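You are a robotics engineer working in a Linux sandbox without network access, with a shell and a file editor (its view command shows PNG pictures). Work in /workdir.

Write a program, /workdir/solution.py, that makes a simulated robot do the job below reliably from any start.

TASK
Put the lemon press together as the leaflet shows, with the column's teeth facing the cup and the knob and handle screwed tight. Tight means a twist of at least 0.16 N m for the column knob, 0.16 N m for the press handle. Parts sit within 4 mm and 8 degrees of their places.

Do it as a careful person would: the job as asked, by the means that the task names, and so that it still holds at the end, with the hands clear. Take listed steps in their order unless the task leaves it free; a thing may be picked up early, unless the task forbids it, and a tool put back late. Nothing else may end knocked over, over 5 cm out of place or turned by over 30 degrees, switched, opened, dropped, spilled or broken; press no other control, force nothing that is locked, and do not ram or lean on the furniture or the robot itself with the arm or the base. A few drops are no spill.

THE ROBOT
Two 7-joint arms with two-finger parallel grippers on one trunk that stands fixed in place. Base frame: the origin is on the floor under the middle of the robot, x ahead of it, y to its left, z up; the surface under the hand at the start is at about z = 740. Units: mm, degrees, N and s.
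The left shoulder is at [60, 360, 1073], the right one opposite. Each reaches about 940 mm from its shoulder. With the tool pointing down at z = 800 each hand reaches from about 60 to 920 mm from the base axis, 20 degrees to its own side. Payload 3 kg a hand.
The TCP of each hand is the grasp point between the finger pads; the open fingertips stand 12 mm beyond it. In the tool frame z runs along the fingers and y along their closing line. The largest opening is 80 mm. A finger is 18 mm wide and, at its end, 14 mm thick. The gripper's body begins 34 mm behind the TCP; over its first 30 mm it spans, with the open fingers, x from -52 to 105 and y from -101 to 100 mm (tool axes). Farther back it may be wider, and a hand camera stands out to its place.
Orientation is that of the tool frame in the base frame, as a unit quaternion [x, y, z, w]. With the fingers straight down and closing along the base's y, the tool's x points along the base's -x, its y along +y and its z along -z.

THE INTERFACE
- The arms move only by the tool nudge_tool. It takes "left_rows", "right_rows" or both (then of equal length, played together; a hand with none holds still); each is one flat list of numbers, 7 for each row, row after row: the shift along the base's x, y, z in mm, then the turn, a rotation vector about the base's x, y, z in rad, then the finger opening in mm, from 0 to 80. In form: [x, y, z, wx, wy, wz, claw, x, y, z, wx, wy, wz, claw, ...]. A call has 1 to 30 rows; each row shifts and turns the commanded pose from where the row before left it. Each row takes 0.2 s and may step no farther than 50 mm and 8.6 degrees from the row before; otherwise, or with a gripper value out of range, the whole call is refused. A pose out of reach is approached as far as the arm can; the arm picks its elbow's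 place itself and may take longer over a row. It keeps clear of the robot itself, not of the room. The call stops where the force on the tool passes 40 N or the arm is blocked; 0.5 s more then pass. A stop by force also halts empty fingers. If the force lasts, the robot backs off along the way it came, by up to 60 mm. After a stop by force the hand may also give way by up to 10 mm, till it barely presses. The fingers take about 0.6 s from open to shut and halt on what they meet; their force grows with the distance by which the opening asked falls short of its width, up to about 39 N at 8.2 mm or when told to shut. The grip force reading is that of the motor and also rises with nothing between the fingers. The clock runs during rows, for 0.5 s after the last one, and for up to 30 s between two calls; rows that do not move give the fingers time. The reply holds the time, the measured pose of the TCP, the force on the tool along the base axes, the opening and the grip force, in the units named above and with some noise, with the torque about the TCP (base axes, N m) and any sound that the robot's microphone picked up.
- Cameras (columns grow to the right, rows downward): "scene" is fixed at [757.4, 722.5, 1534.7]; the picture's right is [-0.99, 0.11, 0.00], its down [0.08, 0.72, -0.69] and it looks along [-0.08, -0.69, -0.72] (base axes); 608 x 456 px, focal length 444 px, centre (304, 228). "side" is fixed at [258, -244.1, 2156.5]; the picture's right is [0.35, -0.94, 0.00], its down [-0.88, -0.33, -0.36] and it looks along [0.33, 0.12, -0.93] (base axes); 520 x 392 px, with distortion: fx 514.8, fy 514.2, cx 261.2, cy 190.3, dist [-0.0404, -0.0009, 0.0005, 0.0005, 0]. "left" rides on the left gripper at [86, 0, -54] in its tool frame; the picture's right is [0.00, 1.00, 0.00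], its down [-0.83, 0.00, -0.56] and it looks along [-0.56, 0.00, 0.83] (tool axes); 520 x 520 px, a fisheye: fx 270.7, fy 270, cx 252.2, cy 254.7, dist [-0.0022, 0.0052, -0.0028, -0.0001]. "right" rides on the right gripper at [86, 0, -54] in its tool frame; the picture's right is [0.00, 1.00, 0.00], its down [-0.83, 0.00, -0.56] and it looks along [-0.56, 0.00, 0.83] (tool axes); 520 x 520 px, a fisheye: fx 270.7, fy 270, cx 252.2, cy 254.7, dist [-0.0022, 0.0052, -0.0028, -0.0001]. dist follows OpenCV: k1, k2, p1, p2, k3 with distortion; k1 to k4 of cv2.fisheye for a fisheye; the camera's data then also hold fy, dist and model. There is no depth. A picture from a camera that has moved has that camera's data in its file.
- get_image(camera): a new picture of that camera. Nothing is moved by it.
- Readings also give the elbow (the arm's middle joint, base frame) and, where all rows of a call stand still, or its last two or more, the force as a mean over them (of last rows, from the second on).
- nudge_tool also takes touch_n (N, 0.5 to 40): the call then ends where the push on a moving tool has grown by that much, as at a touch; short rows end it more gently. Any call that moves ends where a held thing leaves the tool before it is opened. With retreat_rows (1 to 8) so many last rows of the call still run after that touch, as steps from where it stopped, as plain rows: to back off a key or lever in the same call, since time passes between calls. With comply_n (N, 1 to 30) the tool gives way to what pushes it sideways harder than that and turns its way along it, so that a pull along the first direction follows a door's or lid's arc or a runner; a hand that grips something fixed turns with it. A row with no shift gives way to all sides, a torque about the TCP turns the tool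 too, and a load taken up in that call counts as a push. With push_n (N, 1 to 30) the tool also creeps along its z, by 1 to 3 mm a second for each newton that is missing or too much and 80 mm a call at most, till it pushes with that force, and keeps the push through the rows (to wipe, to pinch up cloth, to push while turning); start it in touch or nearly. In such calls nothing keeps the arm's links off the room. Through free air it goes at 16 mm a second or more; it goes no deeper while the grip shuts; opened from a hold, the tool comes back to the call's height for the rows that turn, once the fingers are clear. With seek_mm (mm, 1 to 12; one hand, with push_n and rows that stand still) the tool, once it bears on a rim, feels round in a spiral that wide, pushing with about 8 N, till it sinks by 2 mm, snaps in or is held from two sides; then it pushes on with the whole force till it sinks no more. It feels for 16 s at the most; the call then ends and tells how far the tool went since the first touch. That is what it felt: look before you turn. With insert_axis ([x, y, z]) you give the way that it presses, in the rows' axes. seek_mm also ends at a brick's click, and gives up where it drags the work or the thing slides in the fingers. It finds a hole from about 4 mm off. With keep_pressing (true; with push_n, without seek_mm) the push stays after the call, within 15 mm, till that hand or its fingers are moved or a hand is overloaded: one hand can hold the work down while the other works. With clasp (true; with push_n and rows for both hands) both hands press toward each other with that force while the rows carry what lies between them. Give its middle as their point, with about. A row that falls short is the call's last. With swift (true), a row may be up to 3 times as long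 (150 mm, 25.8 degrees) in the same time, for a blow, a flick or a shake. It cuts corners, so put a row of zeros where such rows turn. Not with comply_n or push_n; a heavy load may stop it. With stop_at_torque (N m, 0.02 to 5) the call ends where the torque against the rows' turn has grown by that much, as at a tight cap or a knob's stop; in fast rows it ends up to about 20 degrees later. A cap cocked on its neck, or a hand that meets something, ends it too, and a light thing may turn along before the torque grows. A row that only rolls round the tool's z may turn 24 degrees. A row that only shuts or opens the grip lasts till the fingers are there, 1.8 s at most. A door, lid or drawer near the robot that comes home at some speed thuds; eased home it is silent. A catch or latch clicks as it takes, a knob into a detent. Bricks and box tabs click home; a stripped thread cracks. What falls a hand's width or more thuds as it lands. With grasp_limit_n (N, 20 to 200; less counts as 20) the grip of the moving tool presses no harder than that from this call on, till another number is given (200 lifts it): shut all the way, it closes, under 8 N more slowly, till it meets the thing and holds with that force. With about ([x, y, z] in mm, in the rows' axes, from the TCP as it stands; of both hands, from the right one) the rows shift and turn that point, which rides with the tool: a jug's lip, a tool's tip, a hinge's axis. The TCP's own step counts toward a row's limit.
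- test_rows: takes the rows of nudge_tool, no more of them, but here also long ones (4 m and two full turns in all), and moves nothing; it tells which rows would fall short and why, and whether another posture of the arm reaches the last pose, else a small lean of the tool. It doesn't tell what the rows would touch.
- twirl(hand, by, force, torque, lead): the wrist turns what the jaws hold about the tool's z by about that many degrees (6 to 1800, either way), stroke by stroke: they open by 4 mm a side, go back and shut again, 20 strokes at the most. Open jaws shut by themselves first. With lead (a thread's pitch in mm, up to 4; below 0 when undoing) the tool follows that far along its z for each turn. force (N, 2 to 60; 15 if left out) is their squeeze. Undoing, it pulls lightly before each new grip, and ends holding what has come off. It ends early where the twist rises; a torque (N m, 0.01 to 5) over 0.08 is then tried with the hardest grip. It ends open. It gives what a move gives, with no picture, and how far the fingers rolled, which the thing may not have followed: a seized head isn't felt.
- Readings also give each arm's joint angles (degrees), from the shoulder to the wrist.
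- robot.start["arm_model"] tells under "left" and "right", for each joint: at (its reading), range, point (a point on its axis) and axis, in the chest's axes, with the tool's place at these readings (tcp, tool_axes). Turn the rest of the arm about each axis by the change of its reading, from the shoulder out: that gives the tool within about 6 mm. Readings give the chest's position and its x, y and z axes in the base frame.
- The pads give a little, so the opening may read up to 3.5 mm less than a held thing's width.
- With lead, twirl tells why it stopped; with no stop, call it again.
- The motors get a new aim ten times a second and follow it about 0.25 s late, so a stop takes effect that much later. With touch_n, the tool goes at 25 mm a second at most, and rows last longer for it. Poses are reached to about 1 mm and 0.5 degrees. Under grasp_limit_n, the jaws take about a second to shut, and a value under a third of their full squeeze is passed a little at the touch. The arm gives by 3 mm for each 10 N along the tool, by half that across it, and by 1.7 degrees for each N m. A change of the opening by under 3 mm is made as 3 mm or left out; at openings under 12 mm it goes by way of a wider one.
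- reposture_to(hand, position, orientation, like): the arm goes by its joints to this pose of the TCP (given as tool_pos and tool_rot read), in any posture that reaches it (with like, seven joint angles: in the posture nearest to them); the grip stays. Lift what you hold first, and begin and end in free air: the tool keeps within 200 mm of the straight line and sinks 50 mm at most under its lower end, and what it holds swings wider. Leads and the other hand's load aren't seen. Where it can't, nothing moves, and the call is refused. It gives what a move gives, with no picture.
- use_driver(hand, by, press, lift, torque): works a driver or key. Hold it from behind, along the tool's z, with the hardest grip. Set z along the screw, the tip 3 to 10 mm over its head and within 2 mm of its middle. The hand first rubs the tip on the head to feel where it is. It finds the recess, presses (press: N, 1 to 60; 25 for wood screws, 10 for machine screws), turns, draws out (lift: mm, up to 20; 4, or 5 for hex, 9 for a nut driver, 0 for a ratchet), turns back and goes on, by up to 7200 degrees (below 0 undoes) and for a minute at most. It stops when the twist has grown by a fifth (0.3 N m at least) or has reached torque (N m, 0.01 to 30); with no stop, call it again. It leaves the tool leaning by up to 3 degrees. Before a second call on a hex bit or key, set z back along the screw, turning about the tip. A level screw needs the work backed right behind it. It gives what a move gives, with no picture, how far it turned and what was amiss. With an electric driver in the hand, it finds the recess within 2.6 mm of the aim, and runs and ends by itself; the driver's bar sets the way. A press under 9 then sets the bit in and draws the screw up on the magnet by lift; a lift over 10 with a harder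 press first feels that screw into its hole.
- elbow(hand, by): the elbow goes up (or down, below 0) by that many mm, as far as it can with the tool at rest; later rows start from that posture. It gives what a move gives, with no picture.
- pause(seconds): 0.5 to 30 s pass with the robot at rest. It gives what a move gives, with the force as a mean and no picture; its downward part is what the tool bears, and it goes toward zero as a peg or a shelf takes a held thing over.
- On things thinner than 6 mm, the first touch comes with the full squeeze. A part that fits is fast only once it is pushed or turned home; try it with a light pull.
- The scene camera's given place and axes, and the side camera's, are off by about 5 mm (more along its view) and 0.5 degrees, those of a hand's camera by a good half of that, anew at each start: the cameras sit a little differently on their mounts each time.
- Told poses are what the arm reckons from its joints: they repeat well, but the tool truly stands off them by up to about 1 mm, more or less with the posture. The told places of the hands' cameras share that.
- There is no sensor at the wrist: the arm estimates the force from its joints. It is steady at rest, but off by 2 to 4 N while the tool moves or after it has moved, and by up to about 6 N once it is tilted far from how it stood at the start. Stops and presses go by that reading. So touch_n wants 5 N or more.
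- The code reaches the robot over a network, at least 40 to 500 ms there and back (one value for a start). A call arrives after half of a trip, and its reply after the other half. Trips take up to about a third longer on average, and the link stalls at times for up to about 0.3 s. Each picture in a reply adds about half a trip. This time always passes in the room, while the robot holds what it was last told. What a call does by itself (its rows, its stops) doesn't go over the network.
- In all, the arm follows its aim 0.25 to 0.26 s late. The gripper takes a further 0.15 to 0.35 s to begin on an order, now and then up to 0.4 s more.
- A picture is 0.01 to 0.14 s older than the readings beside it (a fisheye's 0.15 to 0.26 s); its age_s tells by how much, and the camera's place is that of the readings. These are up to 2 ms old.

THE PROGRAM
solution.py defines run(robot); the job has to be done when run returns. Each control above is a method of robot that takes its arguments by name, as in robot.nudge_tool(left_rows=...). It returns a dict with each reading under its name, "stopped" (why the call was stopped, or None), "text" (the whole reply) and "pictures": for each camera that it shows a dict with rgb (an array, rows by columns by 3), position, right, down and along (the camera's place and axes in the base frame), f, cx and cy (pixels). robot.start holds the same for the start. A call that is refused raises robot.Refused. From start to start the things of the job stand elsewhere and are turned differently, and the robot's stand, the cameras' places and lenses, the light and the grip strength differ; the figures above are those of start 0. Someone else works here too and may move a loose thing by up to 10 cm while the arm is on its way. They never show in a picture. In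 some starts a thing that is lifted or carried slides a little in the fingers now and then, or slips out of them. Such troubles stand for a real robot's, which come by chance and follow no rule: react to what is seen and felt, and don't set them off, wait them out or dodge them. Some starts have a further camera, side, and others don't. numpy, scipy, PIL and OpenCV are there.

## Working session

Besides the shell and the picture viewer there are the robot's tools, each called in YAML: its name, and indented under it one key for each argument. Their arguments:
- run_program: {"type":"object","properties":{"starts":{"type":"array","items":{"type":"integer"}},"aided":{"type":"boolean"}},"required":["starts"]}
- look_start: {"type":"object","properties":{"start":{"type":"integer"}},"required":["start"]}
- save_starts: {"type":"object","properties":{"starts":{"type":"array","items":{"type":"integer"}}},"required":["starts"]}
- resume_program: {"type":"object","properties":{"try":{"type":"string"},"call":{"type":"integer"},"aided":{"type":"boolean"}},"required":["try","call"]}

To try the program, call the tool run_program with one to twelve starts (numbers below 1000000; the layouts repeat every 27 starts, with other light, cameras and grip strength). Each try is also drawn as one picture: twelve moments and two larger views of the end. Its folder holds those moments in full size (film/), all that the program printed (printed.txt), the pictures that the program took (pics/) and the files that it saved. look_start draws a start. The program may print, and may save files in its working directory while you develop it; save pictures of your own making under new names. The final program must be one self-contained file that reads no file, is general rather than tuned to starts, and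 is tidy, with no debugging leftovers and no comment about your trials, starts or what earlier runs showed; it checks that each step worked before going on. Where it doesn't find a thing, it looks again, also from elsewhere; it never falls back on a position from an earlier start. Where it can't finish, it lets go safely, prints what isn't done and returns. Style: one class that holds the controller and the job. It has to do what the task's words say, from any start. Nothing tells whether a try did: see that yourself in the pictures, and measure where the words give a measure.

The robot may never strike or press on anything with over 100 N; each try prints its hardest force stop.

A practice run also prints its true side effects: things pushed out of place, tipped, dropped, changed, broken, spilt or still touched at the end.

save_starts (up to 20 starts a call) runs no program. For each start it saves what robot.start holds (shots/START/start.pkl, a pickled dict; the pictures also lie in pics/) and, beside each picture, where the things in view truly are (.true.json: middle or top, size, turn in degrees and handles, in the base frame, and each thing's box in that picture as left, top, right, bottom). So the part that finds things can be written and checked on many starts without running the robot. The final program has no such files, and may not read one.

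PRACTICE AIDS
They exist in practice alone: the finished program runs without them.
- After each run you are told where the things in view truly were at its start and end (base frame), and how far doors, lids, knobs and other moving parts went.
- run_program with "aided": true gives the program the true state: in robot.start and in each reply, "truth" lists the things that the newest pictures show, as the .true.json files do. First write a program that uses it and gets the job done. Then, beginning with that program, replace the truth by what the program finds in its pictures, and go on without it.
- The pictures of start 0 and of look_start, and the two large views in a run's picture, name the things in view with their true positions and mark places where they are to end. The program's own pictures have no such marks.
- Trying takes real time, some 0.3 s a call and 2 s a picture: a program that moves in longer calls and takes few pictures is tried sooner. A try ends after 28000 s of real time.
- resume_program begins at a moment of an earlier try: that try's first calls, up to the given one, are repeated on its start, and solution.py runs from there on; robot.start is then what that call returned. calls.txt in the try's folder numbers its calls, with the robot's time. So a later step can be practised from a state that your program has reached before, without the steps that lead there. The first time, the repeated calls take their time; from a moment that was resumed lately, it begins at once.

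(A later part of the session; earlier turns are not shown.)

```bash
cd /workdir; cat src/50_plan.py
```

```text
# ---------------------------------------------------------------- reach and room

SHOULDERS = dict(left=np.array([60, 360, 1073]), right=np.array([60, -360, 1073]))
SIDE = dict(left=1, right=-1)
UPPER_ARM, FOREARM = 327, 393
STRETCHED = 27                                                  # the elbow's reading at full reach
MARGINS = ((20, 12, 0.7), (12, 6, 2.0), (4, -2, np.inf))      # sideways, upward, and the cost of coming nearer
HAND_POINTS = cloud(HAND, 14)[0]
HAND_CORNERS = np.array([(106, 0, -40), (106, 0, -82), (-53, 0, -34), (0, 102, -34), (0, -102, -34)])
FINGERTIPS = np.array([(x, y, 12) for x in (-9, 9) for y in (-30, 30)])
BOWL = cloud(turned(PAPER, [(0, -60), (34, -50), (53, -28), (60, 0), (0, 0)], sides=12), 22)[0]


def posture(hand, tools):
    """The arm with its elbow up: the wrist's centre, its span from the shoulder, its bend, and its roll off centre."""
    axis = tools[..., :3, 2]
    flange = tools[..., :3, 3] - 207 * axis
    back = SHOULDERS[hand] - flange
    back = unit(back - axis * dot(back, axis)[..., None])
    wrist = flange + 88 * back
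    span, line = length(SHOULDERS[hand] - wrist), unit(SHOULDERS[hand] - wrist)
    cosine = np.minimum((span ** 2 + FOREARM ** 2 - UPPER_ARM ** 2) / (2 * span * FOREARM), 1)[..., None]
    forearm = cosine * line + np.sqrt(1 - cosine ** 2) * unit([0, 0, 1] - line * line[..., 2:])
    bend = np.degrees(np.arctan2(dot(forearm, back), -dot(forearm, axis)))
    roll = np.degrees(np.arctan2(dot(back, tools[..., :3, 1]), dot(back, tools[..., :3, 0])))
    return Record(wrist=wrist, span=span, forearm=forearm, inward=SIDE[hand] * np.cross(back, axis), bend=bend,
                  roll=wrapped(roll + 45 * SIDE[hand]))


def strain(hand, tools):
    """A cost that grows as the arm nears the end of its reach, of its wrist's bend or of its roll."""
    arm = posture(hand, tools)
    shares = np.array([ramp(arm.span, 665, 716), ramp(arm.bend, 20, -12), ramp(abs(arm.roll), 100, 152)])
    return np.where(shares.max(0) < 1, np.tensordot([3, 2, 2], shares ** 2, 1), np.inf)


def lowest(poses, points):
    return (poses[..., 2, :3] @ points.T).min(-1) + poses[..., 2, 3]


def reach_cost(hand, tools, rise):
    """The cost of coming down to these poses from a little higher up."""
    cost = (strain(hand, tools) + strain(hand, shifted(tools, z=rise))) * 0.7 + lean_of(tools) / 40
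    return np.where(lowest(tools, HAND_CORNERS) > TABLE + 2, cost, np.inf)


def forearm_points(hand, tools):
    """The underside of the wrist and the forearm, with the elbow up. They bulge towards the robot's middle."""
    arm = posture(hand, tools)
    return np.concatenate([(arm.wrist + along * arm.forearm + aside * arm.inward)[..., None, :] + BOWL
                           for along, aside in ((0, 0), (0, 72), (80, 70), (160, 45), (240, 0))], -2)


def body_points(hand, tools, gap):
    """Points on the fingers, on the hand and on the forearm."""
    return apply(tools, cloud(both_fingers(FINGER, gap), 6)[0]), apply(tools, HAND_POINTS), forearm_points(hand, tools)


def height_map(poses):
    heights = np.zeros(GRID.shape[:2], np.float32)
    for name, pose in poses.items():
        points = apply(pose, CLOUDS[name])
        np.maximum.at(heights, cells_of(points), points[:, 2].astype(np.float32))
    return heights


def widened(heights, margin):
    return cv2.dilate(heights, cv2.getStructuringElement(cv2.MORPH_ELLIPSE, (2 * round(margin / CELL) + 1,) * 2))


def covered(poses, margin):
    """The cells that these things cover, or come within a margin of."""
    return widened(height_map(poses), margin) > 0


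def lies_on(name, others, poses):
    own, under = (height_map({thing: poses[thing] for thing in things}) for things in ([name], others))
    return np.sum((own > under) & (under > 0)) > 3


def crowding(groups, heights):
    """A cost for each pose that grows as its groups of points come near the things of a height map."""
    cost = 0.0
    limits = [np.maximum(widened(heights, sideways) + upward, TABLE + 1) for sideways, upward, _ in MARGINS]
    for points in groups:
        cells = cells_of(points)
        for limit, (*_, price) in zip(limits, MARGINS):
            cost = cost + np.where(np.any(points[..., 2] < limit[cells], -1), price, 0)
    return cost


def room_about(points, taken):
    """For each group of points, how far it keeps from the cells that are taken."""
    return cv2.distanceTransform((~taken).astype(np.uint8), cv2.DIST_L2, 5)[cells_of(points)].min(-1) * CELL


def lattice(xs, ys, yaws):
    return np.array([standing(x, y, TABLE, yaw) for x in xs for y in ys for yaw in yaws])


def between(hand, start, goal, step, turn_step=7.0):
    """Evenly spaced poses from start to goal, turning the way round that the wrist allows."""
    roll = posture(hand, goal).roll - posture(hand, start).roll
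    yaw = roll + wrapped(yaw_of(goal @ inverse(start)) - roll)
    rest = turn_of(inverse(frame(turn=(0, 0, yaw)) @ start) @ goal)
    shift = (goal - start)[:3, 3]
    count = max(1, math.ceil(length(shift) / step), math.ceil((abs(yaw) + length(rest)) / turn_step))
    shares = np.linspace(0, 1, count + 1)
    way = np.array([frame(turn=(0, 0, share * yaw)) @ start @ frame(turn=share * rest) for share in shares])
    way[:, :3, 3] = start[:3, 3] + shares[:, None] * shift
    return way


def rows_along(way, gap):
    steps = [[*(b - a)[:3, 3], *np.radians(turn_of(b @ inverse(a))), gap] for a, b in zip(way, way[1:])]
    return [float(number) for step in steps for number in step]


# ---------------------------------------------------------------- the parts, in the leaflet's order

def grasps(point, yaws, most, least=0):
    """Tool poses in a part's frame: at this point, with these yaws, leaning so far about the fingers' closing line."""
    return np.array([standing(*point, yaw) @ DOWN @ frame(turn=(0, lean, 0))
                     for yaw in yaws for lean in range(-most, most + 1, 12) if abs(lean) >= least])


def on_axis(yaws, *spans):
    """The same at several heights, each with its span of leans. Those of 72 degrees and more suit a lying part."""
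    return np.concatenate([grasps((0, 0, height), yaws, most, least) for height, least, most in spans])


def part(width, holds, base=None, seat=(0, 0, 0), entry=0, slack=3, is_round=False, let_go=0, touch=7):
    """How a part is handled.

    It is gripped across its width and lowered onto its base. The seat is its place in the foot's frame. Entry and
    let_go are heights over the seat: where it meets its base, and where the hand is done lowering it, within slack.
    """
    return Record(width=width, opening=min(80, width + 22), holds=holds, base=base, seat=frame(seat), entry=entry,
                  slack=slack, is_round=is_round, let_go=let_go, touch=touch)


ANY_YAW, SQUARE, ALONG, ACROSS = range(0, 360, 15), range(0, 360, 90), (0, 180), (90, 270)
ON_THE_RING = np.concatenate([standing(0, -70, 0, angle) @ grasps((41, 0, 14), ACROSS, 24) for angle in range(-210, 31, 15)])
ON_THE_KNOB = np.concatenate([on_axis(ANY_YAW, (16, 0, 60), (9, 72, 120)),
                              grasps((0, 0, 8), ANY_YAW, 0) @ frame(turn=(0, 152, 0)) @ frame((0, 0, -7))])
PARTS = dict(
    foot=part(39.6, grasps((0, 0, 55), SQUARE, 36), touch=24),
    cup=part(54.5, on_axis(ANY_YAW, (40, 0, 72), (26, 72, 120), (12, 120, 180)), "foot", (0, -70, 12), 4, 2, True),
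    column=part(17.8, on_axis(SQUARE, (176, 0, 72), (110, 72, 120), (55, 84, 108)), "foot", (0, 0, 12), 60),
    arm=part(10, ON_THE_RING, "column", (0, 0, 95), 119, 5),
    funnel=part(13.6, grasps((54, 0, 46), ALONG, 48), "arm", (0, -70, 72), 35, 5),
    strainer=part(36, grasps((0, 0, 24), ANY_YAW, 48), "funnel", (0, -70, 110), 12, 5, True),
    spring=part(35, on_axis(ANY_YAW, (33, 0, 72), (18, 84, 120)), "column", (0, 0, 122), 92, 8, True, 19),
    head=part(17.8, grasps((0, -36, 37), ACROSS, 48), "column", (0, 0, 157), 57, 6),
    knob=part(29.5, ON_THE_KNOB, "column", (0, 0, 202), 12, 2, True, 8),
    handle=part(25.2, on_axis(ANY_YAW, (100, 0, 72), (80, 72, 120)), "head", (41, 0, 192), 12, 2.5, True, 5.5))
STEPS = list(PARTS)
SCREWED = ("knob", "handle")
PLASTIC = ("foot", "arm", "head")
SELF_RIGHTING = ("cup", "spring", "knob")                       # squat enough to stand up when let go aslant
DETOUR = {**dict.fromkeys(PARTS, 12.0), "column": 25.0}         # the cost of setting a part down on the way
HARD, TOO_HARD = 7.0, 13.0                                      # costs of a grasp
FOOTPRINT = cloud(box(ORANGE, -60, 60, -130, 40, 0, 1), 14)[0]
JOLTED = dict(                                                  # how a part may lie off its seat after a jolt
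    funnel=[standing(0, 0, 0, yaw) for yaw in (-40, -27, -14, 14, 27, 40)],
    strainer=[standing(0, 0, 0, yaw) @ pose for yaw in range(0, 360, 24) for pose in (
        frame((-4, 0, 6), (0, 14, 0)), frame((12, 0, 11)), frame((20, 0, 11)), frame((28, 0, 11)),
        *(frame((0, 0, 24.5), (0, tilt, 0)) @ frame((0, 0, -18)) for tilt in (15, 26, 37)))])


def spins(name, pitch):
    """The turns about its own axis that leave a part as it is."""
    return np.array([standing(0, 0, 0, yaw) for yaw in range(0, 360 if PARTS[name].is_round else 1, pitch)])


def grounded(name, pose):
    """A part that is turned like this pose, on z = 0 and with its middle over the origin."""
    points = apply(pose, CLOUDS[name])
    return shifted(pose, *-points[:, :2].mean(0), -points[:, 2].min())


def rests(name):
    """The ways in which a part may rest: upright, or on any side of its hull that is under its middle."""
    middle = CLOUDS[name].mean(0)
    planes = ConvexHull(SHAPES[name].faces.reshape(-1, 3)).equations
    downs, heights = planes[:, :3], -planes @ [*middle, 1]
    overhang = ((middle + downs * heights[:, None]) @ downs.T + planes[:, 3]).max(1)
    found = [np.array([0, 0, -1.0])]
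    for down in downs[[index for index in np.argsort(heights) if overhang[index] < 0.3]]:
        down = np.array([length(down[:2]), 0, down[2]]) if PARTS[name].is_round else down
        if max(dot(down, other) for other in found) < 0.9:
            found.append(down)
    turns = [Rotation.align_vectors([[0, 0, -1]], [down])[0] for down in found[1:]]
    return [np.eye(4)] + [grounded(name, frame(turn=turn.as_rotvec(degrees=True))) for turn in turns]


def propped_rests(name):
    """The ways in which it may rest on something low: wholly, or with one side."""
    tilts = [frame(turn=(0, tilt, 0)) for tilt in (-20, 20)]
    tilts += [] if PARTS[name].is_round else [frame(turn=(tilt, 0, 0)) for tilt in (-20, 20)]
    return [pose for rest in rests(name) for pose in (shifted(rest, z=6), *(grounded(name, tilt @ rest) for tilt in tilts))]


def stances(name, pose):
    """The ways in which a part may be set down: upright and, if it has fallen over, also part of the way up."""
    tilt = tilt_of(pose)
    if tilt < 45:
        return np.eye(4)[None]
    lying = standing(0, 0, 0, -math.degrees(math.atan2(pose[1, 2], pose[0, 2]))) @ pose
    tilts = (105, 90, 28) if name in SELF_RIGHTING else (90,) if name in IN_BLOCK else (tilt,)
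    return np.array([np.eye(4)] + [grounded(name, frame(turn=(0, left - tilt, 0)) @ lying) for left in tilts])


def seat_of(name, poses):
    """Where a part belongs, going by the pose of its base."""
    spec = PARTS[name]
    return poses[spec.base] @ inverse(PARTS[spec.base].seat) @ spec.seat


def without(poses, *names):
    return {name: pose for name, pose in poses.items() if name not in names}


def cheapest(plans, at_most):
    return min([at_most] + [plan.cost for plan in plans[:1]])
```

```bash
cd /workdir; sed -n 1,400p src/60_job.py
```

```text
# ---------------------------------------------------------------- the controller and the job

SEARCH_ORDER = ("leaflet", "foot", "block", "arm", "head", "strainer", "funnel", "cup", "column", "handle", "spring",
                "knob")
STATIONS = dict(left=((560, 290, 80), (640, 470, 20), (790, 280, 50), (660, 90, 80)),        # x, y and finger gap
                right=((560, -250, 80), (640, -360, 20), (770, -260, 50), (660, -60, 80)))
SHIFTS = ((0, 0), (-50, 40), (10, -45))                         # of all stations, round by round
SURE_MATCH, GOOD_MATCH, POOR_MATCH = 0.62, 0.45, 0.35
ON_TABLE = (2, 0.3, 0.01, 2)                                    # the doubt about a thing that has been found
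NUDGED = (6, 0.3, 0.01, 4)                                      # the same, if it may have been touched since
PROBES = ((0, 0), (0, 0), (1.5, 0), (-1.5, 0), (0, 1.5), (0, -1.5))
PITCH, TIGHT = 1.25, 0.16
MOST_TRIES = 9


class LemonPressJob:
    """Moves one part at a time, as the state of the table calls for.

    An InterruptedError tells that a move went wrong: everything is then looked at anew. A RuntimeError ends the job.
    """

    def __init__(self, robot):
        self.robot = robot
        self.readings = dict(robot.start)
        self.gaps = dict.fromkeys(HANDS, 80.0)
        self.mounts = {}                                        # each hand's camera in its tool frame
        self.table = ANYWHERE
        self.poses = {}                                         # the things that are found and not held
        self.fitted = {}                                        # the parts on the foot, in its frame
        self.riders = dict(foot=self.fitted, block=dict(IN_BLOCK))
        self.tightened = set()
        self.site = None                                        # where the foot is to stand
        self.held = None
        self.tries = Counter()                                  # how often a hand has gone for each part
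        self.failures = []                                      # the plans that went wrong
        self.doubted = set()                                    # the things that once seemed to have been moved

    # ------------------------------------------------------------ moving

    def call(self, control, **arguments):
        """Uses one of the robot's controls. Returns why it was stopped, or None."""
        reply = getattr(self.robot, control)(**arguments)
        self.readings.update(reply)
        if self.held and reply["stopped"]:
            self.readings.update(self.robot.pause(seconds=1))
        if self.held and self.readings[self.held.hand + "_finger_gap"] < 2.5:
            name, self.held = self.held.name, None
            raise InterruptedError(f"the {name} slipped out of the fingers")
        return reply["stopped"]

    def tool(self, hand):
        turn = Rotation.from_quat(self.readings[hand + "_tool_rot"]).as_rotvec(degrees=True)
        return frame(self.readings[hand + "_tool_pos"], turn)

    def miss(self, hand, goal):
        """How far the tool is from a goal: the larger of the mm and the degrees."""
        error = inverse(goal) @ self.tool(hand)
        return max(length(error[:3, 3]), length(turn_of(error)))

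    def follow(self, hand, way, **options):
        """Goes through these poses, a row for each, and rests for a row. Returns why the arm was stopped, or None."""
        way = [*way, way[-1]]
        for first in range(0, len(way) - 1, 30):
            rows = rows_along(way[first:first + 31], self.gaps[hand])
            stopped = self.call("nudge_tool", **{hand + "_rows": rows}, **options)
            if stopped:
                return stopped
        return None

    def move(self, hand, goal, step=40.0, turn_step=7.0, **options):
        return self.follow(hand, between(hand, self.tool(hand), goal, step, turn_step), **options)

    def settle(self, hand, goal, tries=3):
        for _ in range(tries):
            if self.miss(hand, goal) < 0.6 or self.move(hand, goal, 10):
                break

    def set_gap(self, hand, gap):
        self.gaps[hand] = min(gap, 80.0)
        self.call("nudge_tool", **{hand + "_rows": [0.0] * 6 + [self.gaps[hand]]})

    def obstacles(self, poses):
        """The height map of these things, with a wall behind the table, at its right and a little way to its left."""
        within = np.logical_or.accumulate((self.table | np.roll(self.table, 22, 1))[::-1])[::-1]
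        within = widened(within.astype(np.uint8), 32)
        return np.maximum(height_map(poses), np.where(within, 0, TABLE + 200)).astype(np.float32)

    def things_about(self):
        """The things to keep clear of: those that are found, and a lost part where it may have stayed on the press."""
        due = [name for name in self.loose_parts() if self.base_is_ready(name) and not self.held]
        return {**{name: shifted(seat_of(name, self.poses), z=PARTS[name].entry) for name in due}, **self.poses}

    def clear_levels(self, hand, poses):
        """The height to which each of these tool poses must rise for the arm, with what it holds, to be clear."""
        groups, floor = list(body_points(hand, poses, self.gaps[hand])), TABLE + 45
        if self.held:
            groups.append(apply(poses @ self.held.pose, CLOUDS[self.held.name][::3]))
            floor = TABLE if self.held.name == "foot" else floor
        limit = np.maximum(widened(self.obstacles(self.things_about()), 20), floor) + 14
        lacking = np.max([(limit[cells_of(points)] - points[..., 2]).max(-1) for points in groups], 0)
        return poses[:, 2, 3] + np.maximum(lacking, 0)

    def within_reach(self, hand, pose):
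        """The pose raised clear of everything, and drawn towards the shoulder till the arm is not at a stretch."""
        inward = unit((SHOULDERS[hand] - pose[:3, 3]) * [1, 1, 0])
        poses = np.array([shifted(pose, *distance * inward) for distance in range(0, 150, 8)])
        poses[:, 2, 3] = self.clear_levels(hand, poses)
        return poses[np.argmax(posture(hand, poses).span < 708)]

    def route(self, hand, goal, step):
        """The way from above the tool to above the goal, over whatever is between. A load is kept low."""
        way = between(hand, self.tool(hand), goal, step)
        if self.held:
            way[1:-1, 2, 3] = way[:, 2, 3].min()
        rows = np.arange(len(way))
        way[:, 2, 3] = (self.clear_levels(hand, way) - 1.3 * step * abs(rows - rows[:, None])).max(1)
        return way

    def reposture(self, hand, goal, angles):
        self.call("reposture_to", hand=hand, position=goal[:3, 3].tolist(), like=[float(angle) for angle in angles],
                  orientation=Rotation.from_matrix(goal[:3, :3]).as_quat().tolist())

    def elbow_is_locked(self, hand):
        """Whether the elbow has snapped through at full stretch, so that rows cannot draw the hand back."""
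        return self.readings[hand + "_joint angles"][3] < STRETCHED - 7

    def unlock_elbow(self, hand):
        if self.elbow_is_locked(hand):
            angles = np.array(self.readings[hand + "_joint angles"])
            self.reposture(hand, self.tool(hand), angles + (STRETCHED - angles[3]) * np.array([0, -1, 0, 2, 0, -1, 0]))

    def travel(self, hand, goal, stay_up=False):
        """Goes up, across and down to the goal. Returns whether it got there."""
        heavy = self.held and self.held.name == "foot"          # its sway alone may stop the arm
        step = 12 if heavy else 20 if self.held else 30
        for _ in range(4):
            self.unlock_elbow(hand)
            way = self.route(hand, goal, step)
            end = way[-1] if stay_up else goal
            stopped = self.miss(hand, way[0]) > 2 and self.move(hand, way[0], step)
            stopped = stopped or self.miss(hand, way[-1]) > 2 and self.follow(hand, way)
            if not stopped and self.miss(hand, way[-1]) < 9 and self.miss(hand, end) > 2:
                stopped = self.move(hand, end, step)
            if not (stopped and heavy or self.elbow_is_locked(hand)):
                break
        return self.miss(hand, end) < 9

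    def go(self, hand, goal, stay_up=False):
        if not self.travel(hand, goal, stay_up):
            raise InterruptedError(f"the {hand} hand was held up on its way")

    def park(self, hand):
        rest = standing(420, 370 * SIDE[hand] + 30, TABLE + 350) @ DOWN
        if self.miss(hand, rest) > 10:
            level = max(TABLE + 290, height_map(without(self.things_about(), "leaflet")).max() + 60)
            self.move(hand, shifted(self.tool(hand), z=max(0, level - self.tool(hand)[2, 3])))
            self.reposture(hand, rest, self.robot.start[hand + "_joint angles"])

    def reaches(self, hand, poses):
        """Whether the robot reckons that the tool gets through these poses, in this order."""
        poses = [self.tool(hand), *poses]
        way = [poses[0]] + [pose for a, b in zip(poses, poses[1:]) for pose in between(hand, a, b, 200, 45)[1:]]
        return "fall short" not in self.robot.test_rows(**{hand + "_rows": rows_along(way[:31], 80)})["text"]

    # ------------------------------------------------------------ seeing

    def look(self, hand):
        self.call("get_image", camera=hand)
        picture, tool = self.readings["pictures"][hand], self.tool(hand)
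        return Record(rgb=picture["rgb"].astype(np.float32), hand=hand, tool=tool, dist=list(picture["dist"]),
                      gap=self.readings[hand + "_finger_gap"], eye=tool @ self.mounts.get(hand, CAMERA_MOUNT),
                      focal=np.array([picture["f"], picture["fy"]]), centre=np.array([picture["cx"], picture["cy"]]))

    def look_about(self, hand, pose):
        """Views from either side of a pose, as low as is safe."""
        sides = [self.within_reach(hand, pose @ frame((0, side, 0))) for side in (-50, 50)]
        return [self.look(hand) for side in sides if self.travel(hand, side, stay_up=True)]

    def look_round_press(self, hand):
        """Slanting views of the press from three sides."""
        middle = (self.poses["foot"] @ frame((0, -45, 115)))[:3, 3]
        facing = math.degrees(math.atan2(*(middle - SHOULDERS[hand])[1::-1]))
        poses = np.array([standing(*middle, facing + yaw) @ frame((-105, 0, 80)) @ DOWN for yaw in (-70, 0, 70)])
        self.gaps[hand] = 80.0
        return [self.look(hand) for pose in poses if self.travel(hand, self.within_reach(hand, pose))]

    def calibrate(self, hand, views):
        """Finds how the camera sits on its mount, from where it sees its own fingers."""
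        sights = [(Record(**{**vars(view), "eye": CAMERA_MOUNT}), both_fingers(FINGER_LINES, view.gap), [])
                  for view in views]
        result = fit(sights, CAMERA_MOUNT, (1.9, 1.9, 4.5, 0.2, 0.2, 0.2), 20)
        if result.match >= GOOD_MATCH:
            self.mounts[hand] = inverse(result.motion) @ CAMERA_MOUNT
            for view in views:
                view.eye = view.tool @ self.mounts[hand]

    def blockers(self, view, name):
        """The triangles that may hide a thing in a view: the hand, what it holds, and the other things."""
        faces = [apply(view.tool, joined(PALM, both_fingers(FINGER, view.gap)).faces)]
        if self.held and self.held.name != name:
            faces.append(apply(view.tool @ self.held.pose, SHAPES[self.held.name].faces))
        return faces + [apply(pose, SHAPES[other].faces) for other, pose in self.poses.items() if other != name]

    def with_riders(self, name):
        riders = self.riders.get(name, {})
        return joined(SHAPES[name], *(placed(SHAPES[rider], pose) for rider, pose in riders.items()))

    def free_things(self):
        return [name for name in SEARCH_ORDER if all(name not in riders for riders in self.riders.values())]

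    def put(self, name, pose):
        self.poses[name] = pose
        for base, riders in self.riders.items():
            if name == base:
                self.poses.update({rider: pose @ relative for rider, relative in riders.items()})
            elif name in riders:
                riders[name] = inverse(self.poses[base]) @ pose

    def forget(self, name):
        """Drops what is known of the place of a thing, and of what it carries. The press stays as it is."""
        self.riders["block"].pop(name, None)
        if name not in self.fitted:
            self.poses = without(self.poses, name, *self.riders.get(name, ()))

    def measure(self, name, pose, views, spread, reach, shape=None):
        """Fits a thing's shape to views. The spread is the doubt sideways, upward, in tilt and in yaw."""
        sideways, upward, tilt, yaw = spread
        axes = pose
        if tilt_of(pose) > 15:
            axes, upward, tilt = frame(apply(pose, CLOUDS[name]).mean(0)), max(upward, 1), max(tilt, 2)
        elif name in PARTS and PARTS[name].is_round:
            yaw = 0.01
        sights = [(view, placed(shape or SHAPES[name], pose), self.blockers(view, name)) for view in views]
        result = fit(sights, axes, (sideways, sideways, upward, tilt, tilt, yaw), reach)
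        result.pose = result.motion @ pose
        return result

    def locate(self, name, views, spread, reach=12):
        """Corrects the pose of a thing, if the views show it about where it was thought to be. Returns the match."""
        result = self.measure(name, self.poses[name], views, spread, reach)
        if result.match >= GOOD_MATCH:
            self.put(name, result.pose)
            if name == "column" and name not in self.fitted:
                self.orient(name, views, teeth, [standing(0, 0, 0, yaw) for yaw in SQUARE])
            if name == "cup" and tilt_of(result.pose) > 45:
                self.orient(name, views, mouth, [np.eye(4), frame((0, 0, 52), (180, 0, 0))])
            if name == "knob":
                self.orient(name, views, bore, [np.eye(4), frame((0, 0, 20), (180, 0, 0))])
            if name == "spring" and dot(result.pose[:3, 2], (-1, 0, 2)) < 0:        # either end will do as its top
                self.put(name, result.pose @ frame((0, 0, 35.2), (180, 0, 0)))
        return result.match

    def orient(self, name, views, mark, turns):
        """Of the turns that leave a part's outline as it is, takes one that shows its mark, or else one that may."""
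        poses = self.poses[name] @ np.array(turns)
        seen = np.fmax.reduce([[mark(view, pose, self.blockers(view, name)) for pose in poses] for view in views])
        self.put(name, poses[np.argmax(np.nan_to_num(seen, nan=1))])

    def locate_held(self, views):
        """Corrects the pose of the held part in the hand, in which it may have slid down or swung."""
        held = self.held
        sights = [(Record(**{**vars(view), "eye": self.mounts[held.hand]}),
                   [apply(inverse(view.tool), faces) for faces in self.blockers(view, held.name)]) for view in views]

        def attempt(pose, sights, spread, reach, bonus):
            shape = placed(SHAPES[held.name], pose)
            result = fit([(view, shape, blockers) for view, blockers in sights], np.eye(4), spread, reach)
            return Record(pose=result.motion @ pose, match=result.match, merit=result.match + bonus)

        results = [attempt(held.pose, sights, (0.8, 0.5, 0.8, 0.6, 1.5, 0.8), 8, 0.05),
                   attempt(held.pose, sights, (3, 1, 4, 1, 6, 1.5), 30, 0)]
        if max(result.match for result in results) < held.match - 0.1:
            for slide, swing in itertools.product((0, 8, 16, 24), (-18, 0, 18)):
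                pose = frame(-slide * views[-1].tool[2, :3], (0, swing, 0)) @ held.pose
                results.append(attempt(pose, sights[-1:], (3, 1, 3, 1, 6, 1.5), 24, -0.05))
        best = max(results, key=lambda result: result.merit)
        if best.match >= POOR_MATCH:
            held.pose, held.match = best.pose, best.match

    def watch(self, view):
        """Checks that a view shows the things nearby where they were."""
        for name in self.free_things():
            if name not in self.doubted and length(self.poses[name][:2, 3] - view.tool[:2, 3]) < 260:
                result = self.measure(name, self.poses[name], [view], ON_TABLE, 6)
                if result.seen > 0.5 and result.match < POOR_MATCH:
                    self.doubted.add(name)
                    raise InterruptedError(f"the {name} is not where it was")

    def find_in_block(self, name, views):
        """The best fit of a part that stands or leans in the drying block, which looks the same from both sides."""
        leans = [np.eye(4)] + [frame(turn=turn) for turn in itertools.product((-8, 0, 8), (-8, 0, 8), [0]) if any(turn)]
        places = [self.poses["block"] @ standing(0, 0, 0, yaw) @ IN_BLOCK[name] @ lean for yaw in ALONG for lean in leans]
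        results = [self.measure(name, place, nearest(views, place), (2, 1, 2.5, 3), 14) for place in places]
        return max(results, key=lambda result: result.match - tilt_of(result.pose) / 200)

    def find_on_press(self, name, views):
        """The best fit of a part at its seat, or as a jolt may have left it."""
        seat = seat_of(name, self.poses)
        seated = self.measure(name, seat, views, (1.5, 2.5, 2, 2), 16)
        jolted = [self.measure(name, seat @ jolt, views, (3, 1.5, 4, 5), 10) for jolt in JOLTED.get(name, ())]
        bonus = 0.03
        if name == "strainer":                                  # it rests seated, well aslant or far out on the rim
            seated.pose, bonus = seat, 0.08
            jolted = [result for result in jolted
                      if tilt_of(inverse(seat) @ result.pose) > 12 or length((result.pose - seat)[:2, 3]) > 14]
        return max([seated, *jolted], key=lambda result: result.match + bonus * (result is seated))

    def find_by_colour(self, name, rest, free, volume, views, propped=False):
        """The best fit of a thing that rests in this way, at the likeliest of the free places."""
        shape, yaws = self.with_riders(name), np.arange(0, 360, 8.0)
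        if name == "leaflet":
            free, yaws = free | True, np.arange(-135, -44, 3.0)
        elif name in PARTS and PARTS[name].is_round and abs(rest[2, 2]) > 0.99:
            yaws = yaws[:1]
        rough, fine = ((8, 3, 7, 7), (2, 1.5, 3, 2)) if propped else ((8, 0.1, 0.01, 7), ON_TABLE)
        results = []
        for place in likely_places(volume, placed(PLAIN.get(name, shape), rest), yaws, free, 6):
            near = nearest(views, place)
            pose = self.measure(name, place @ rest, near, rough, 20, shape).pose
            results.append(self.measure(name, pose, near, fine, 6, shape))
        return max(results, key=lambda result: result.match)

    def search(self, name, volumes, views):
        """Looks for a thing on the table and in the block; if it may have fallen, also on the press and on others."""
        fallen = name in STEPS[1:] and bool(self.failures)
        free = (self.table | np.roll(self.table, -8 * fallen, 0)) & ~covered(self.poses, 4)
        results = [self.find_by_colour(name, rest, free, volume, views)
                   for rest in (rests(name) if fallen else [np.eye(4)]) for volume in volumes]
        if name in IN_BLOCK and "block" in self.poses:
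            results.append(self.find_in_block(name, views))
        if fallen and self.base_is_ready(name):
            results.append(self.find_on_press(name, nearest(views, self.poses["foot"])))
        if fallen and max(result.match for result in results) < SURE_MATCH:
            unlike = [other for other in SHAPES if (other in PLASTIC) != (name in PLASTIC)]
            free = covered(without(self.poses, "leaflet"), 70) & ~covered(without(self.poses, "block", *unlike), 4)
            results += [self.find_by_colour(name, rest, free, volumes[1], views, True) for rest in propped_rests(name)]
        best = max(results, key=lambda result: result.match + 0.03 * (tilt_of(result.pose) < 15))
        if best.match >= GOOD_MATCH:
            self.put(name, best.pose)
            self.locate(name, nearest(views, best.pose), ON_TABLE, 4)

    def survey(self, first_round=0):
        """Looks over the table with both hands, from new places each round, till everything is found."""
        for shift in SHIFTS[first_round:]:
            views = []
            for hand, other in (HANDS, HANDS[::-1]):
                self.park(other)
                for x, y, gap in STATIONS[hand]:
                    self.gaps[hand] = gap
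                    self.travel(hand, shifted(standing(x, y, TABLE + 300), *shift) @ DOWN, stay_up=True)
                    views.append(self.look(hand))
                if hand not in self.mounts:
                    self.calibrate(hand, [view for view in views if view.hand == hand])
            self.table = table_top(views)
            volumes = tone_volume(views), tone_volume(views, self.table)
            if self.fitted and "foot" in self.poses:
                views += self.look_round_press(hand)
            self.park(hand)
            for name in self.free_things():
                if name in self.poses and self.locate(name, nearest(views, self.poses[name]), NUDGED, 18) < GOOD_MATCH:
                    self.forget(name)
            for name in self.free_things():
                if name not in self.poses:
                    self.search(name, volumes, views)
            missing = [name for name in SHAPES if name not in self.poses]
            missing += [f"fingers of the {hand} hand" for hand in HANDS if hand not in self.mounts]
            if not missing:
                self.take_stock(nearest(views, self.poses["foot"]))
                return
        raise RuntimeError("the cameras did not find the " + " and the ".join(missing))

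    # ------------------------------------------------------------ the state of the press

    def loose_parts(self):
        return [name for name in STEPS[1:] if name not in self.fitted]

    def base_is_ready(self, name):
        return "foot" in self.poses and PARTS[name].base in ("foot", *self.fitted)

    def seat_error(self, name):
        return inverse(seat_of(name, self.poses)) @ self.poses[name]

    def in_place(self, name):
        error = self.seat_error(name)
        return length(error[:3, 3]) < 4 and (tilt_of(error) if PARTS[name].is_round else length(turn_of(error))) < 7

    def take_stock(self, views):
        """Counts the parts that are in place as fitted, after a new look at those that a jolt may have shifted."""
        for name in JOLTED:
            result = name in self.fitted and self.find_on_press(name, views)
            if result and result.match >= GOOD_MATCH:
                del self.fitted[name]
                self.put(name, result.pose)
        for name in self.loose_parts():
            if self.base_is_ready(name) and self.in_place(name) and (name not in SCREWED or name in self.tightened):
                self.fitted[name] = inverse(self.poses["foot"]) @ self.poses[name]

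    # ------------------------------------------------------------ planning
```

```bash
cd /workdir; sed -n 400,790p src/60_job.py
```

```text
    # ------------------------------------------------------------ planning

    def at_turn_of(self, name, poses, site):
        """The things as they will stand when a part's turn has come."""
        earlier = [other for other in STEPS[:STEPS.index(name)] if other not in self.fitted]
        return {**poses, **{other: site @ PARTS[other].seat for other in earlier}}

    def grips(self, name, hand, poses, upright=False):
        """The best holds in which a hand can take a part from among these things, and what each costs."""
        spec = PARTS[name]
        picks = poses[name] @ spec.holds[(lean_of(spec.holds) < 1) | (not upright)]
        cost = np.zeros(len(picks))
        if name == "foot":                                      # it sags, unless the fingers close along its length
            cost += 5 * abs(spec.holds[:, 0, 1])
        if spec.is_round and not upright:                       # at a stretch, the fingers' very ends will do
            short = picks.copy()
            short[:, :2, 3] -= 12 * picks[:, :2, 2]
            picks, cost = np.concatenate([picks, short]), np.r_[cost, cost + 3]
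        lifts = np.maximum(TABLE + 2 - lowest(picks, FINGERTIPS), 0)
        picks[:, 2, 3] += lifts
        cost = cost + lifts / 3 + reach_cost(hand, picks, 60)
        usable = np.isfinite(cost) & (lifts < 9) & (abs(picks[:, 2, 1]) < 0.25) & (lean_of(picks) < 52)
        groups = body_points(hand, picks[usable], spec.opening)
        cost = cost[usable] + crowding(groups, self.obstacles(without(poses, name)))
        cost[np.isinf(crowding(groups[1:], height_map({name: poses[name]})))] = np.inf
        best = np.argsort(cost)[:min(40, np.sum(cost < TOO_HARD))]
        return inverse(poses[name]) @ picks[usable][best], cost[best]

    def grasp_cost(self, name, poses):
        return min(self.grips(name, hand, poses)[1].min(initial=np.inf) for hand in HANDS)

    def plans(self, name, goals, poses, prices=0.0, base=None, held=None):
        """Ways to bring a part to one of the goals with one grasp, or with the one that it is held in; cheapest first."""
        spec, heights = PARTS[name], self.obstacles(without(poses, name))
        rise = spec.entry - spec.let_go + 20 if base else 40
        plans, on_thread = [], base and name in SCREWED
        for hand in [held.hand] if held else HANDS:
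            holds, cost = (inverse(held.pose)[None], 0) if held else self.grips(name, hand, poses, on_thread)
            for failure in self.failures:                       # a hold like one that failed costs more
                if (failure.name, failure.hand) == (name, hand):
                    cost = cost + 3 * ramp(np.sum(holds[:, :3, :3] * failure.hold[:3, :3], (1, 2)), 2.4, 3)
            puts = goals[:, None] @ holds
            rolls = posture(hand, puts).roll
            rolling = abs(rolls - posture(hand, poses[name] @ holds).roll) / 300
            rolling += 12 * ramp(rolls, 60, -30) * bool(on_thread)      # the first stroke wants room
            cost = cost + np.reshape(prices, (-1, 1)) + rolling + reach_cost(hand, puts, rise)
            best = np.unravel_index(np.argsort(cost, None)[:min(400, np.isfinite(cost).sum())], cost.shape)
            cost = cost[best] + crowding(body_points(hand, puts[best], spec.width + 8), heights)
            plans += [Record(name=name, hand=hand, pick=poses[name] @ holds[j], hold=holds[j], goal=goals[i], base=base,
                             rise=rise, cost=total) for i, j, total in zip(*best, cost) if np.isfinite(total)]
        return sorted(plans, key=lambda plan: plan.cost)

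    def seating_plans(self, name, poses):
        spec = PARTS[name]
        goals = seat_of(name, poses) @ frame((0, 0, spec.let_go)) @ spins(name, 15)
        return self.plans(name, goals, poses, base=spec.base)

    def edge_cost(self, points):
        """A cost for working near the table's edge, where what falls may be lost."""
        return 3 * ramp(room_about(points, ~self.table), 170, 60)

    def aside_plans(self, name, for_part=None):
        """Ways to set a part on a free spot from which it can be seated, and where it is out of another's way."""
        others = without(self.poses, name)
        pose = self.tool(self.held.hand) @ self.held.pose if self.held else self.poses[name]
        taken = height_map(others) + height_map(without({"foot": self.site}, name)) + ~self.table > 0
        spots = lattice(range(580, 800, 25), range(-350, 476, 25), [0] if PARTS[name].is_round else range(0, 360, 45))
        room = room_about(apply(spots, CLOUDS[name][::20]), taken)
        reach = np.min([length(spots[:, :2, 3] - SHOULDERS[hand][:2]) for hand in HANDS], 0)
        ranks = np.where(room > 15, 4 * ramp(room, 70, 15) + 4 * ramp(reach, 680, 800), np.inf)
        ranks += length(spots[:, :2, 3] - pose[:2, 3]) / 200 + self.edge_cost(spots[:, None, :3, 3])
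        ways = (spins(name, 30)[:, None] @ stances(name, pose)).reshape(-1, 4, 4)
        goals, prices = np.zeros((0, 4, 4)), []
        while len(goals) < 24 * len(ways) and np.isfinite(ranks.min()):
            index = ranks.argmin()
            there, options = {**others, name: spots[index]}, spots[index] @ ways
            price = ranks[index]
            if for_part and self.grasp_cost(for_part, without(there, *self.movable_things(name, for_part))) > HARD:
                price += 30
            if name != "foot":
                price += cheapest(self.seating_plans(name, self.at_turn_of(name, there, self.site)), 30)
            lying, aslant = options[:, 2, 2] < 0.75, options[:, 2, 2] < 0.99
            prices.extend(price + 4 * aslant + lying * (20 + 10 * options[:, 0, 2]))
            goals = np.concatenate([goals, options])
            ranks[length(spots[:, :2, 3] - spots[index, :2, 3]) + 40 * length(spots[:, 0, :2] - spots[index, 0, :2]) < 55] = np.inf
        prices = np.where(room_about(apply(goals, CLOUDS[name][::20]), taken) > 12, prices, np.inf)
        return self.plans(name, goals, {**others, name: pose}, prices, held=self.held)

    def feasible(self, plans):
        """The first of the plans that the robot's own reckoning agrees with."""
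        for plan in plans[:3] + plans[3:120:6]:
            put = plan.goal @ plan.hold
            level = max(plan.pick[2, 3] + 50, put[2, 3] + plan.rise)
            over = [shifted(pose, z=level - pose[2, 3]) for pose in (plan.pick, put)]
            if self.reaches(plan.hand, [over[0], plan.pick, *over, put]):
                return plan
        return None

    def movable_things(self, *apart_from):
        names = self.loose_parts() + ["foot"] * (not self.fitted)
        return [name for name in names if name not in apart_from]

    def hindrances(self, name):
        """What had best be moved before a part is grasped."""
        near = sorted(self.movable_things(name), key=lambda other: length((self.poses[other] - self.poses[name])[:2, 3]))
        best, least = (), self.grasp_cost(name, self.poses)
        for group in (group for count in (1, 2, 3) for group in itertools.combinations(near[:5], count)):
            bother = sum(DETOUR[other] for other in group) / 3
            cost = bother + self.grasp_cost(name, without(self.poses, *group)) if bother < least else np.inf
            best, least = (group, cost) if cost < least else (best, least)
        return sorted(best, key=lambda other: self.grasp_cost(other, self.poses) + DETOUR[other] / 3)

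    def clearing_plan(self, name):
        """The move that frees the way to a part, if it needs one."""
        return next(filter(None, (self.feasible(self.aside_plans(other, name)) for other in self.hindrances(name))), None)

    def crossed_by(self, sites):
        """For each site of the foot, which of the loose parts are in its way."""
        loose = [name for name in self.loose_parts() if name not in self.riders["block"]]
        rooms = [room_about(apply(sites, FOOTPRINT), height_map({name: self.poses[name]}) > 0) for name in loose]
        return [list(itertools.compress(loose, room < 14)) for room in np.transpose(rooms)]

    def site_cost(self, site, in_the_way):
        """What it would cost to bring the foot to a site and to build the press there."""
        poses = without(self.poses, *in_the_way)
        cost = 0 if np.allclose(site, poses["foot"]) else cheapest(self.plans("foot", site[None], poses), np.inf) / 2
        for name in STEPS[1:]:
            if name in poses:
                cost += cheapest(self.seating_plans(name, self.at_turn_of(name, poses, site)), DETOUR[name])
        return cost

    def choose_site(self):
        """Where both hands can best work on the foot."""
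        sites = np.concatenate([[self.poses["foot"]], lattice(range(590, 800, 22), range(-154, 199, 22), range(0, 360, 20))])
        outlines, crossed = apply(sites, FOOTPRINT), [[]] + self.crossed_by(sites[1:])
        price = 1 + length(outlines - outlines[0]).mean(1) / 60 + [6 * len(names) for names in crossed]
        fixed = without(self.poses, *(name for name in STEPS if name not in self.riders["block"]))
        price[room_about(outlines, height_map(fixed) + ~self.table > 0) < 12] = np.inf
        price[0] = 0
        price += self.edge_cost(apply(sites, np.array([(0, 0, 0), (41, 0, 0)])))
        ranks = price.copy()
        for name in STEPS[1:]:
            spec = PARTS[name]
            goals = (sites @ spec.seat)[:, None, None] @ spins(name, 90)[:, None]
            costs = [np.full(len(sites), DETOUR[name])]
            for hand in HANDS:
                holds, cost = self.grips(name, hand, self.poses, name in SCREWED)
                costs.append((cost[:8] + reach_cost(hand, goals @ holds[:8], spec.entry + 20)).min((1, 2), initial=np.inf))
            ranks += np.min(costs, 0)
        over_stud = (sites @ PARTS["handle"].seat)[:, None] @ grasps((0, 0, 100), SQUARE, 0)
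        ranks += np.minimum(*(reach_cost(hand, over_stud, 40).min(1) for hand in HANDS))
        ranks[0] = 0 if np.isfinite(ranks[0]) else np.inf
        options = []
        for _ in range(16):
            index = ranks.argmin()
            options.append((price[index] + self.site_cost(sites[index], crossed[index]), index))
            ranks[length(outlines - outlines[index]).mean(1) < 28 * (index > 0) + 1e-6] = np.inf
        return sites[min(options)[1]]

    def preparations(self):
        """The moves that come before the next step: fetching what would be out of reach, and placing the foot."""
        if self.site is None:
            self.site = self.choose_site()
        if self.fitted or length(apply(self.site, FOOTPRINT) - apply(self.poses["foot"], FOOTPRINT)).mean() < 14:
            self.site = self.poses["foot"]
        in_the_way = [] if self.site is self.poses["foot"] else self.crossed_by(self.site[None])[0]
        for name in self.loose_parts():
            alone = self.at_turn_of(name, without(self.poses, *self.movable_things(name)), self.site)
            if name in in_the_way or name != self.loose_parts()[0] and self.grasp_cost(name, alone) > HARD:
                yield self.clearing_plan(name) or self.feasible(self.aside_plans(name))
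        if self.site is not self.poses["foot"] and not in_the_way:
            yield self.feasible(self.plans("foot", self.site[None], self.poses)) or self.clearing_plan("foot")
        self.site = self.poses["foot"]

    def next_plan(self):
        """The move that is due, going by where everything now is."""
        if self.held:
            return self.feasible(self.aside_plans(self.held.name))
        name = self.loose_parts()[0]
        for other in sorted(self.loose_parts(), key=lambda other: -lowest(self.poses[other], CLOUDS[other])):
            under = self.movable_things(other) + [*self.fitted, "foot"] * (other != name)
            plan = lies_on(other, under, self.poses) and self.feasible(self.aside_plans(other))
            if plan:
                return plan
        over_it = [other for other in STEPS[STEPS.index(name):] if other in self.fitted and other != "spring"]
        if over_it:
            return self.feasible(self.aside_plans(over_it[-1]))
        plan = next(filter(None, self.preparations()), None)
        plan = plan or self.clearing_plan(name) or self.feasible(self.seating_plans(name, self.poses))
        if not plan and name == "column":                       # it stands safest in the foot, till it is turned there
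            turned_seats = seat_of(name, self.poses) @ np.array([standing(0, 0, 0, yaw) for yaw in SQUARE])
            plan = self.feasible(self.plans(name, turned_seats, self.poses, base="foot"))
        return plan or self.feasible(self.aside_plans(name))

    # ------------------------------------------------------------ handling

    def grasp(self, plan):
        """Shuts the fingers on a part, after a look at its neighbours and a close look at it."""
        name, hand, spec = plan.name, plan.hand, PARTS[plan.name]
        self.gaps[hand] = spec.opening
        self.go(hand, shifted(plan.pick, z=55), stay_up=True)
        self.watch(self.look(hand))
        self.go(hand, shifted(plan.pick, z=55))
        if self.locate(name, [self.look(hand)], (4, 0.3, 0.3, 3), 20) < GOOD_MATCH:
            self.forget(name)
            raise InterruptedError(f"the {name} is not where it was")
        pick = self.poses[name] @ plan.hold
        if length((pick - plan.pick)[:3, 3]) > 25 or length(turn_of(inverse(pick) @ plan.pick)) > 25:
            raise InterruptedError(f"the {name} stands otherwise than was thought")
        self.settle(hand, shifted(pick, z=30))
        self.move(hand, pick, 5, touch_n=8)
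        if self.tool(hand)[2, 3] < pick[2, 3] + 3:
            self.settle(hand, pick, 2)
            self.set_gap(hand, 0)
        if abs(self.readings[hand + "_finger_gap"] - spec.width) > 4:
            self.set_gap(hand, spec.opening)
            self.move(hand, shifted(pick, z=55), 9)
            self.forget(name)
            raise InterruptedError(f"the fingers missed the {name}")

    def lift(self, plan):
        """Takes the grasped part up a little, off its thread if need be, and looks how it sits in the fingers."""
        name, hand = plan.name, plan.hand
        on_thread = name in SCREWED and self.base_is_ready(name) and length(self.seat_error(name)[:3, 3]) < 20
        in_hand = inverse(self.tool(hand)) @ self.poses.pop(name)
        self.held = Record(name=name, hand=hand, pose=shifted(in_hand, y=-(in_hand @ plan.hold)[1, 3]), match=0.65)
        for riders in self.riders.values():
            riders.pop(name, None)
        if on_thread:
            self.unscrew(name, hand)
        self.move(hand, shifted(self.tool(hand), z=45 if name == "column" else 22), 6)
        self.locate_held([self.look(hand)])

    def lower(self, plan):
        """Brings the held part down on its base, or on the table, feeling about if it does not go all the way.

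        Returns the pose in which it should come to rest.
        """
        name, hand, base, spec = plan.name, plan.hand, plan.base, PARTS[plan.name]
        rise, depth = (spec.entry - spec.let_go + 7, 3) if base else (10 if name == "foot" else 25, 14)
        entered = rise - 16 if base else 0
        on_base = inverse(self.poses[base]) @ plan.goal if base else None

        def goal():
            return self.poses[base] @ on_base if base else plan.goal

        def tool_at(*offset):                                   # the foot sags in the fingers, and the table rights it
            return shifted(goal(), *offset) @ (plan.hold if name == "foot" else inverse(self.held.pose))

        def height():
            return (self.tool(hand) @ self.held.pose - goal())[2, 3]

        views = self.look_about(hand, tool_at(0, 0, rise)) if base else []
        for offset in PROBES:
            self.go(hand, tool_at(0, 0, rise + 8))
            views.append(self.look(hand))
            self.locate_held(views)
            if base and self.locate(base, views, (1.5, 0.8, 0.7, 1.2)) < POOR_MATCH:
                raise InterruptedError(f"the {base} is not where it was")
            self.settle(hand, tool_at(*offset, rise), 4 if base else 1)
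            for harder in (0, 3, 6):                            # a part that is well in but binds is not drawn back
                self.move(hand, tool_at(*offset, -depth), 4, touch_n=spec.touch + harder)
                if not base or height() > spec.slack:
                    self.locate_held([self.look(hand)])
                if not spec.slack < height() < entered:
                    break
            if height() < max(spec.slack, entered):
                return shifted(goal(), z=-spec.let_go) if base else self.tool(hand) @ self.held.pose
            self.move(hand, tool_at(*offset, rise), 6)
            views = []
        raise InterruptedError(f"the {name} does not go down")

    def release(self, hand, gap):
        """Opens the fingers by stages: a sudden release may jolt the press."""
        grip = self.readings[hand + "_finger_gap"]
        for stage in (grip - 2, grip + 1, gap):
            self.set_gap(hand, max(stage, 0))

    def let_go(self):
        """Opens the fingers a little and draws the hand up."""
        (name, hand), self.held = (self.held.name, self.held.hand), None
        self.release(hand, max(self.readings[hand + "_finger_gap"], PARTS[name].width) + 9)
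        self.move(hand, shifted(self.tool(hand), z=45), 9)

    def roll(self, hand, axis, angle, sink):
        """Rolls the tool clockwise about a thread's axis, and down it. Returns the torque against that turn."""
        self.move(hand, axis @ standing(0, 0, -sink, -angle) @ inverse(axis) @ self.tool(hand))
        return dot(self.readings[hand + "_torque"], axis[:3, 2])

    def screw_down(self, plan):
        """Runs the knob or the handle down its thread, stroke by stroke, till the twist passes TIGHT for a while.

        The torque reading is rough, so it counts from that of the first two turns, which are free.
        """
        name, hand, spec = plan.name, plan.hand, PARTS[plan.name]
        axis = self.tool(hand) @ self.held.pose
        axis = axis @ standing(0, 0, 0, 120 - posture(hand, axis @ plan.hold).roll)
        torques, excess = [], 0.0
        for _ in range(18):
            self.roll(hand, axis, 0, 1)
            for _ in range(round((posture(hand, self.tool(hand)).roll + 120) / 30)):
                torques.append(self.roll(hand, axis, 30, PITCH / 12))
                excess = max(0, excess + torques[-1] - np.mean(torques[:24]) - TIGHT) * (len(torques) > 24)
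                if excess > 0.5:
                    self.tightened.add(name)
                    break
            self.roll(hand, axis, -2, 1.5)                      # a column that hangs in the grip would drop and jolt
            if name in self.tightened:
                return
            self.release(hand, spec.width + 12)
            self.settle(hand, shifted(axis, z=-min(len(torques) * PITCH / 12, spec.let_go)) @ plan.hold)
            self.set_gap(hand, 0)

    def unscrew(self, name, hand):
        self.tightened.discard(name)
        for _ in range(5):
            if "come off" in (self.call("twirl", hand=hand, by=-900, force=60, lead=-PITCH) or ""):
                return
        self.let_go()
        raise RuntimeError(f"the {name} has to come off again, but does not")

    def carry_out(self, plan):
        """Moves a part as planned, and looks where it then is."""
        name, hand = plan.name, plan.hand
        if not self.held:
            self.grasp(plan)
            self.lift(plan)
        pose = self.lower(plan)
        if plan.base and name in SCREWED:
            self.screw_down(plan)
        self.let_go()
        self.put(name, pose)
        views = self.look_about(hand, self.tool(hand)) + (self.look_round_press(hand) if plan.base else [])
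        self.park(hand)
        if self.locate(name, views, (1.5, 1.5, 2, 2), 16) < GOOD_MATCH:
            self.forget(name)
            raise InterruptedError(f"the {name} is not where it was put")
        if plan.base:
            self.take_stock(views)

    # ------------------------------------------------------------ the job

    def assemble(self):
        unsure, dead_ends = True, 0
        while self.loose_parts():
            if unsure and not self.held:
                self.survey(dead_ends)
                unsure = False
                continue
            plan = self.next_plan()
            dead_ends = 0 if plan else dead_ends + 1
            if dead_ends == len(SHIFTS) or plan and self.tries[plan.name] >= MOST_TRIES:
                raise RuntimeError(f"there is no way to fit the {self.loose_parts()[0]}")
            if not plan:                                        # the part may have been seen wrongly
                self.forget(self.loose_parts()[0])
                unsure = True
                continue
            self.tries[plan.name] += 1
            try:
                self.carry_out(plan)
            except InterruptedError as trouble:
                print(f"Looking again: {trouble}.")
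                self.failures.append(plan)
                unsure = True
                if not self.held:
                    self.park(plan.hand)

    def run(self):
        try:
            self.assemble()
            print("The press is put together.")
        except (RuntimeError, self.robot.Refused) as trouble:
            print(f"Stopped: {trouble}. Not fitted: {', '.join(self.loose_parts())}.")
        with contextlib.suppress(InterruptedError):
            if self.held:
                self.move(self.held.hand, shifted(self.tool(self.held.hand), z=-350), 4, touch_n=PARTS[self.held.name].touch)
                self.let_go()
        for hand in HANDS:
            self.park(hand)


def run(robot):
    LemonPressJob(robot).run()
```

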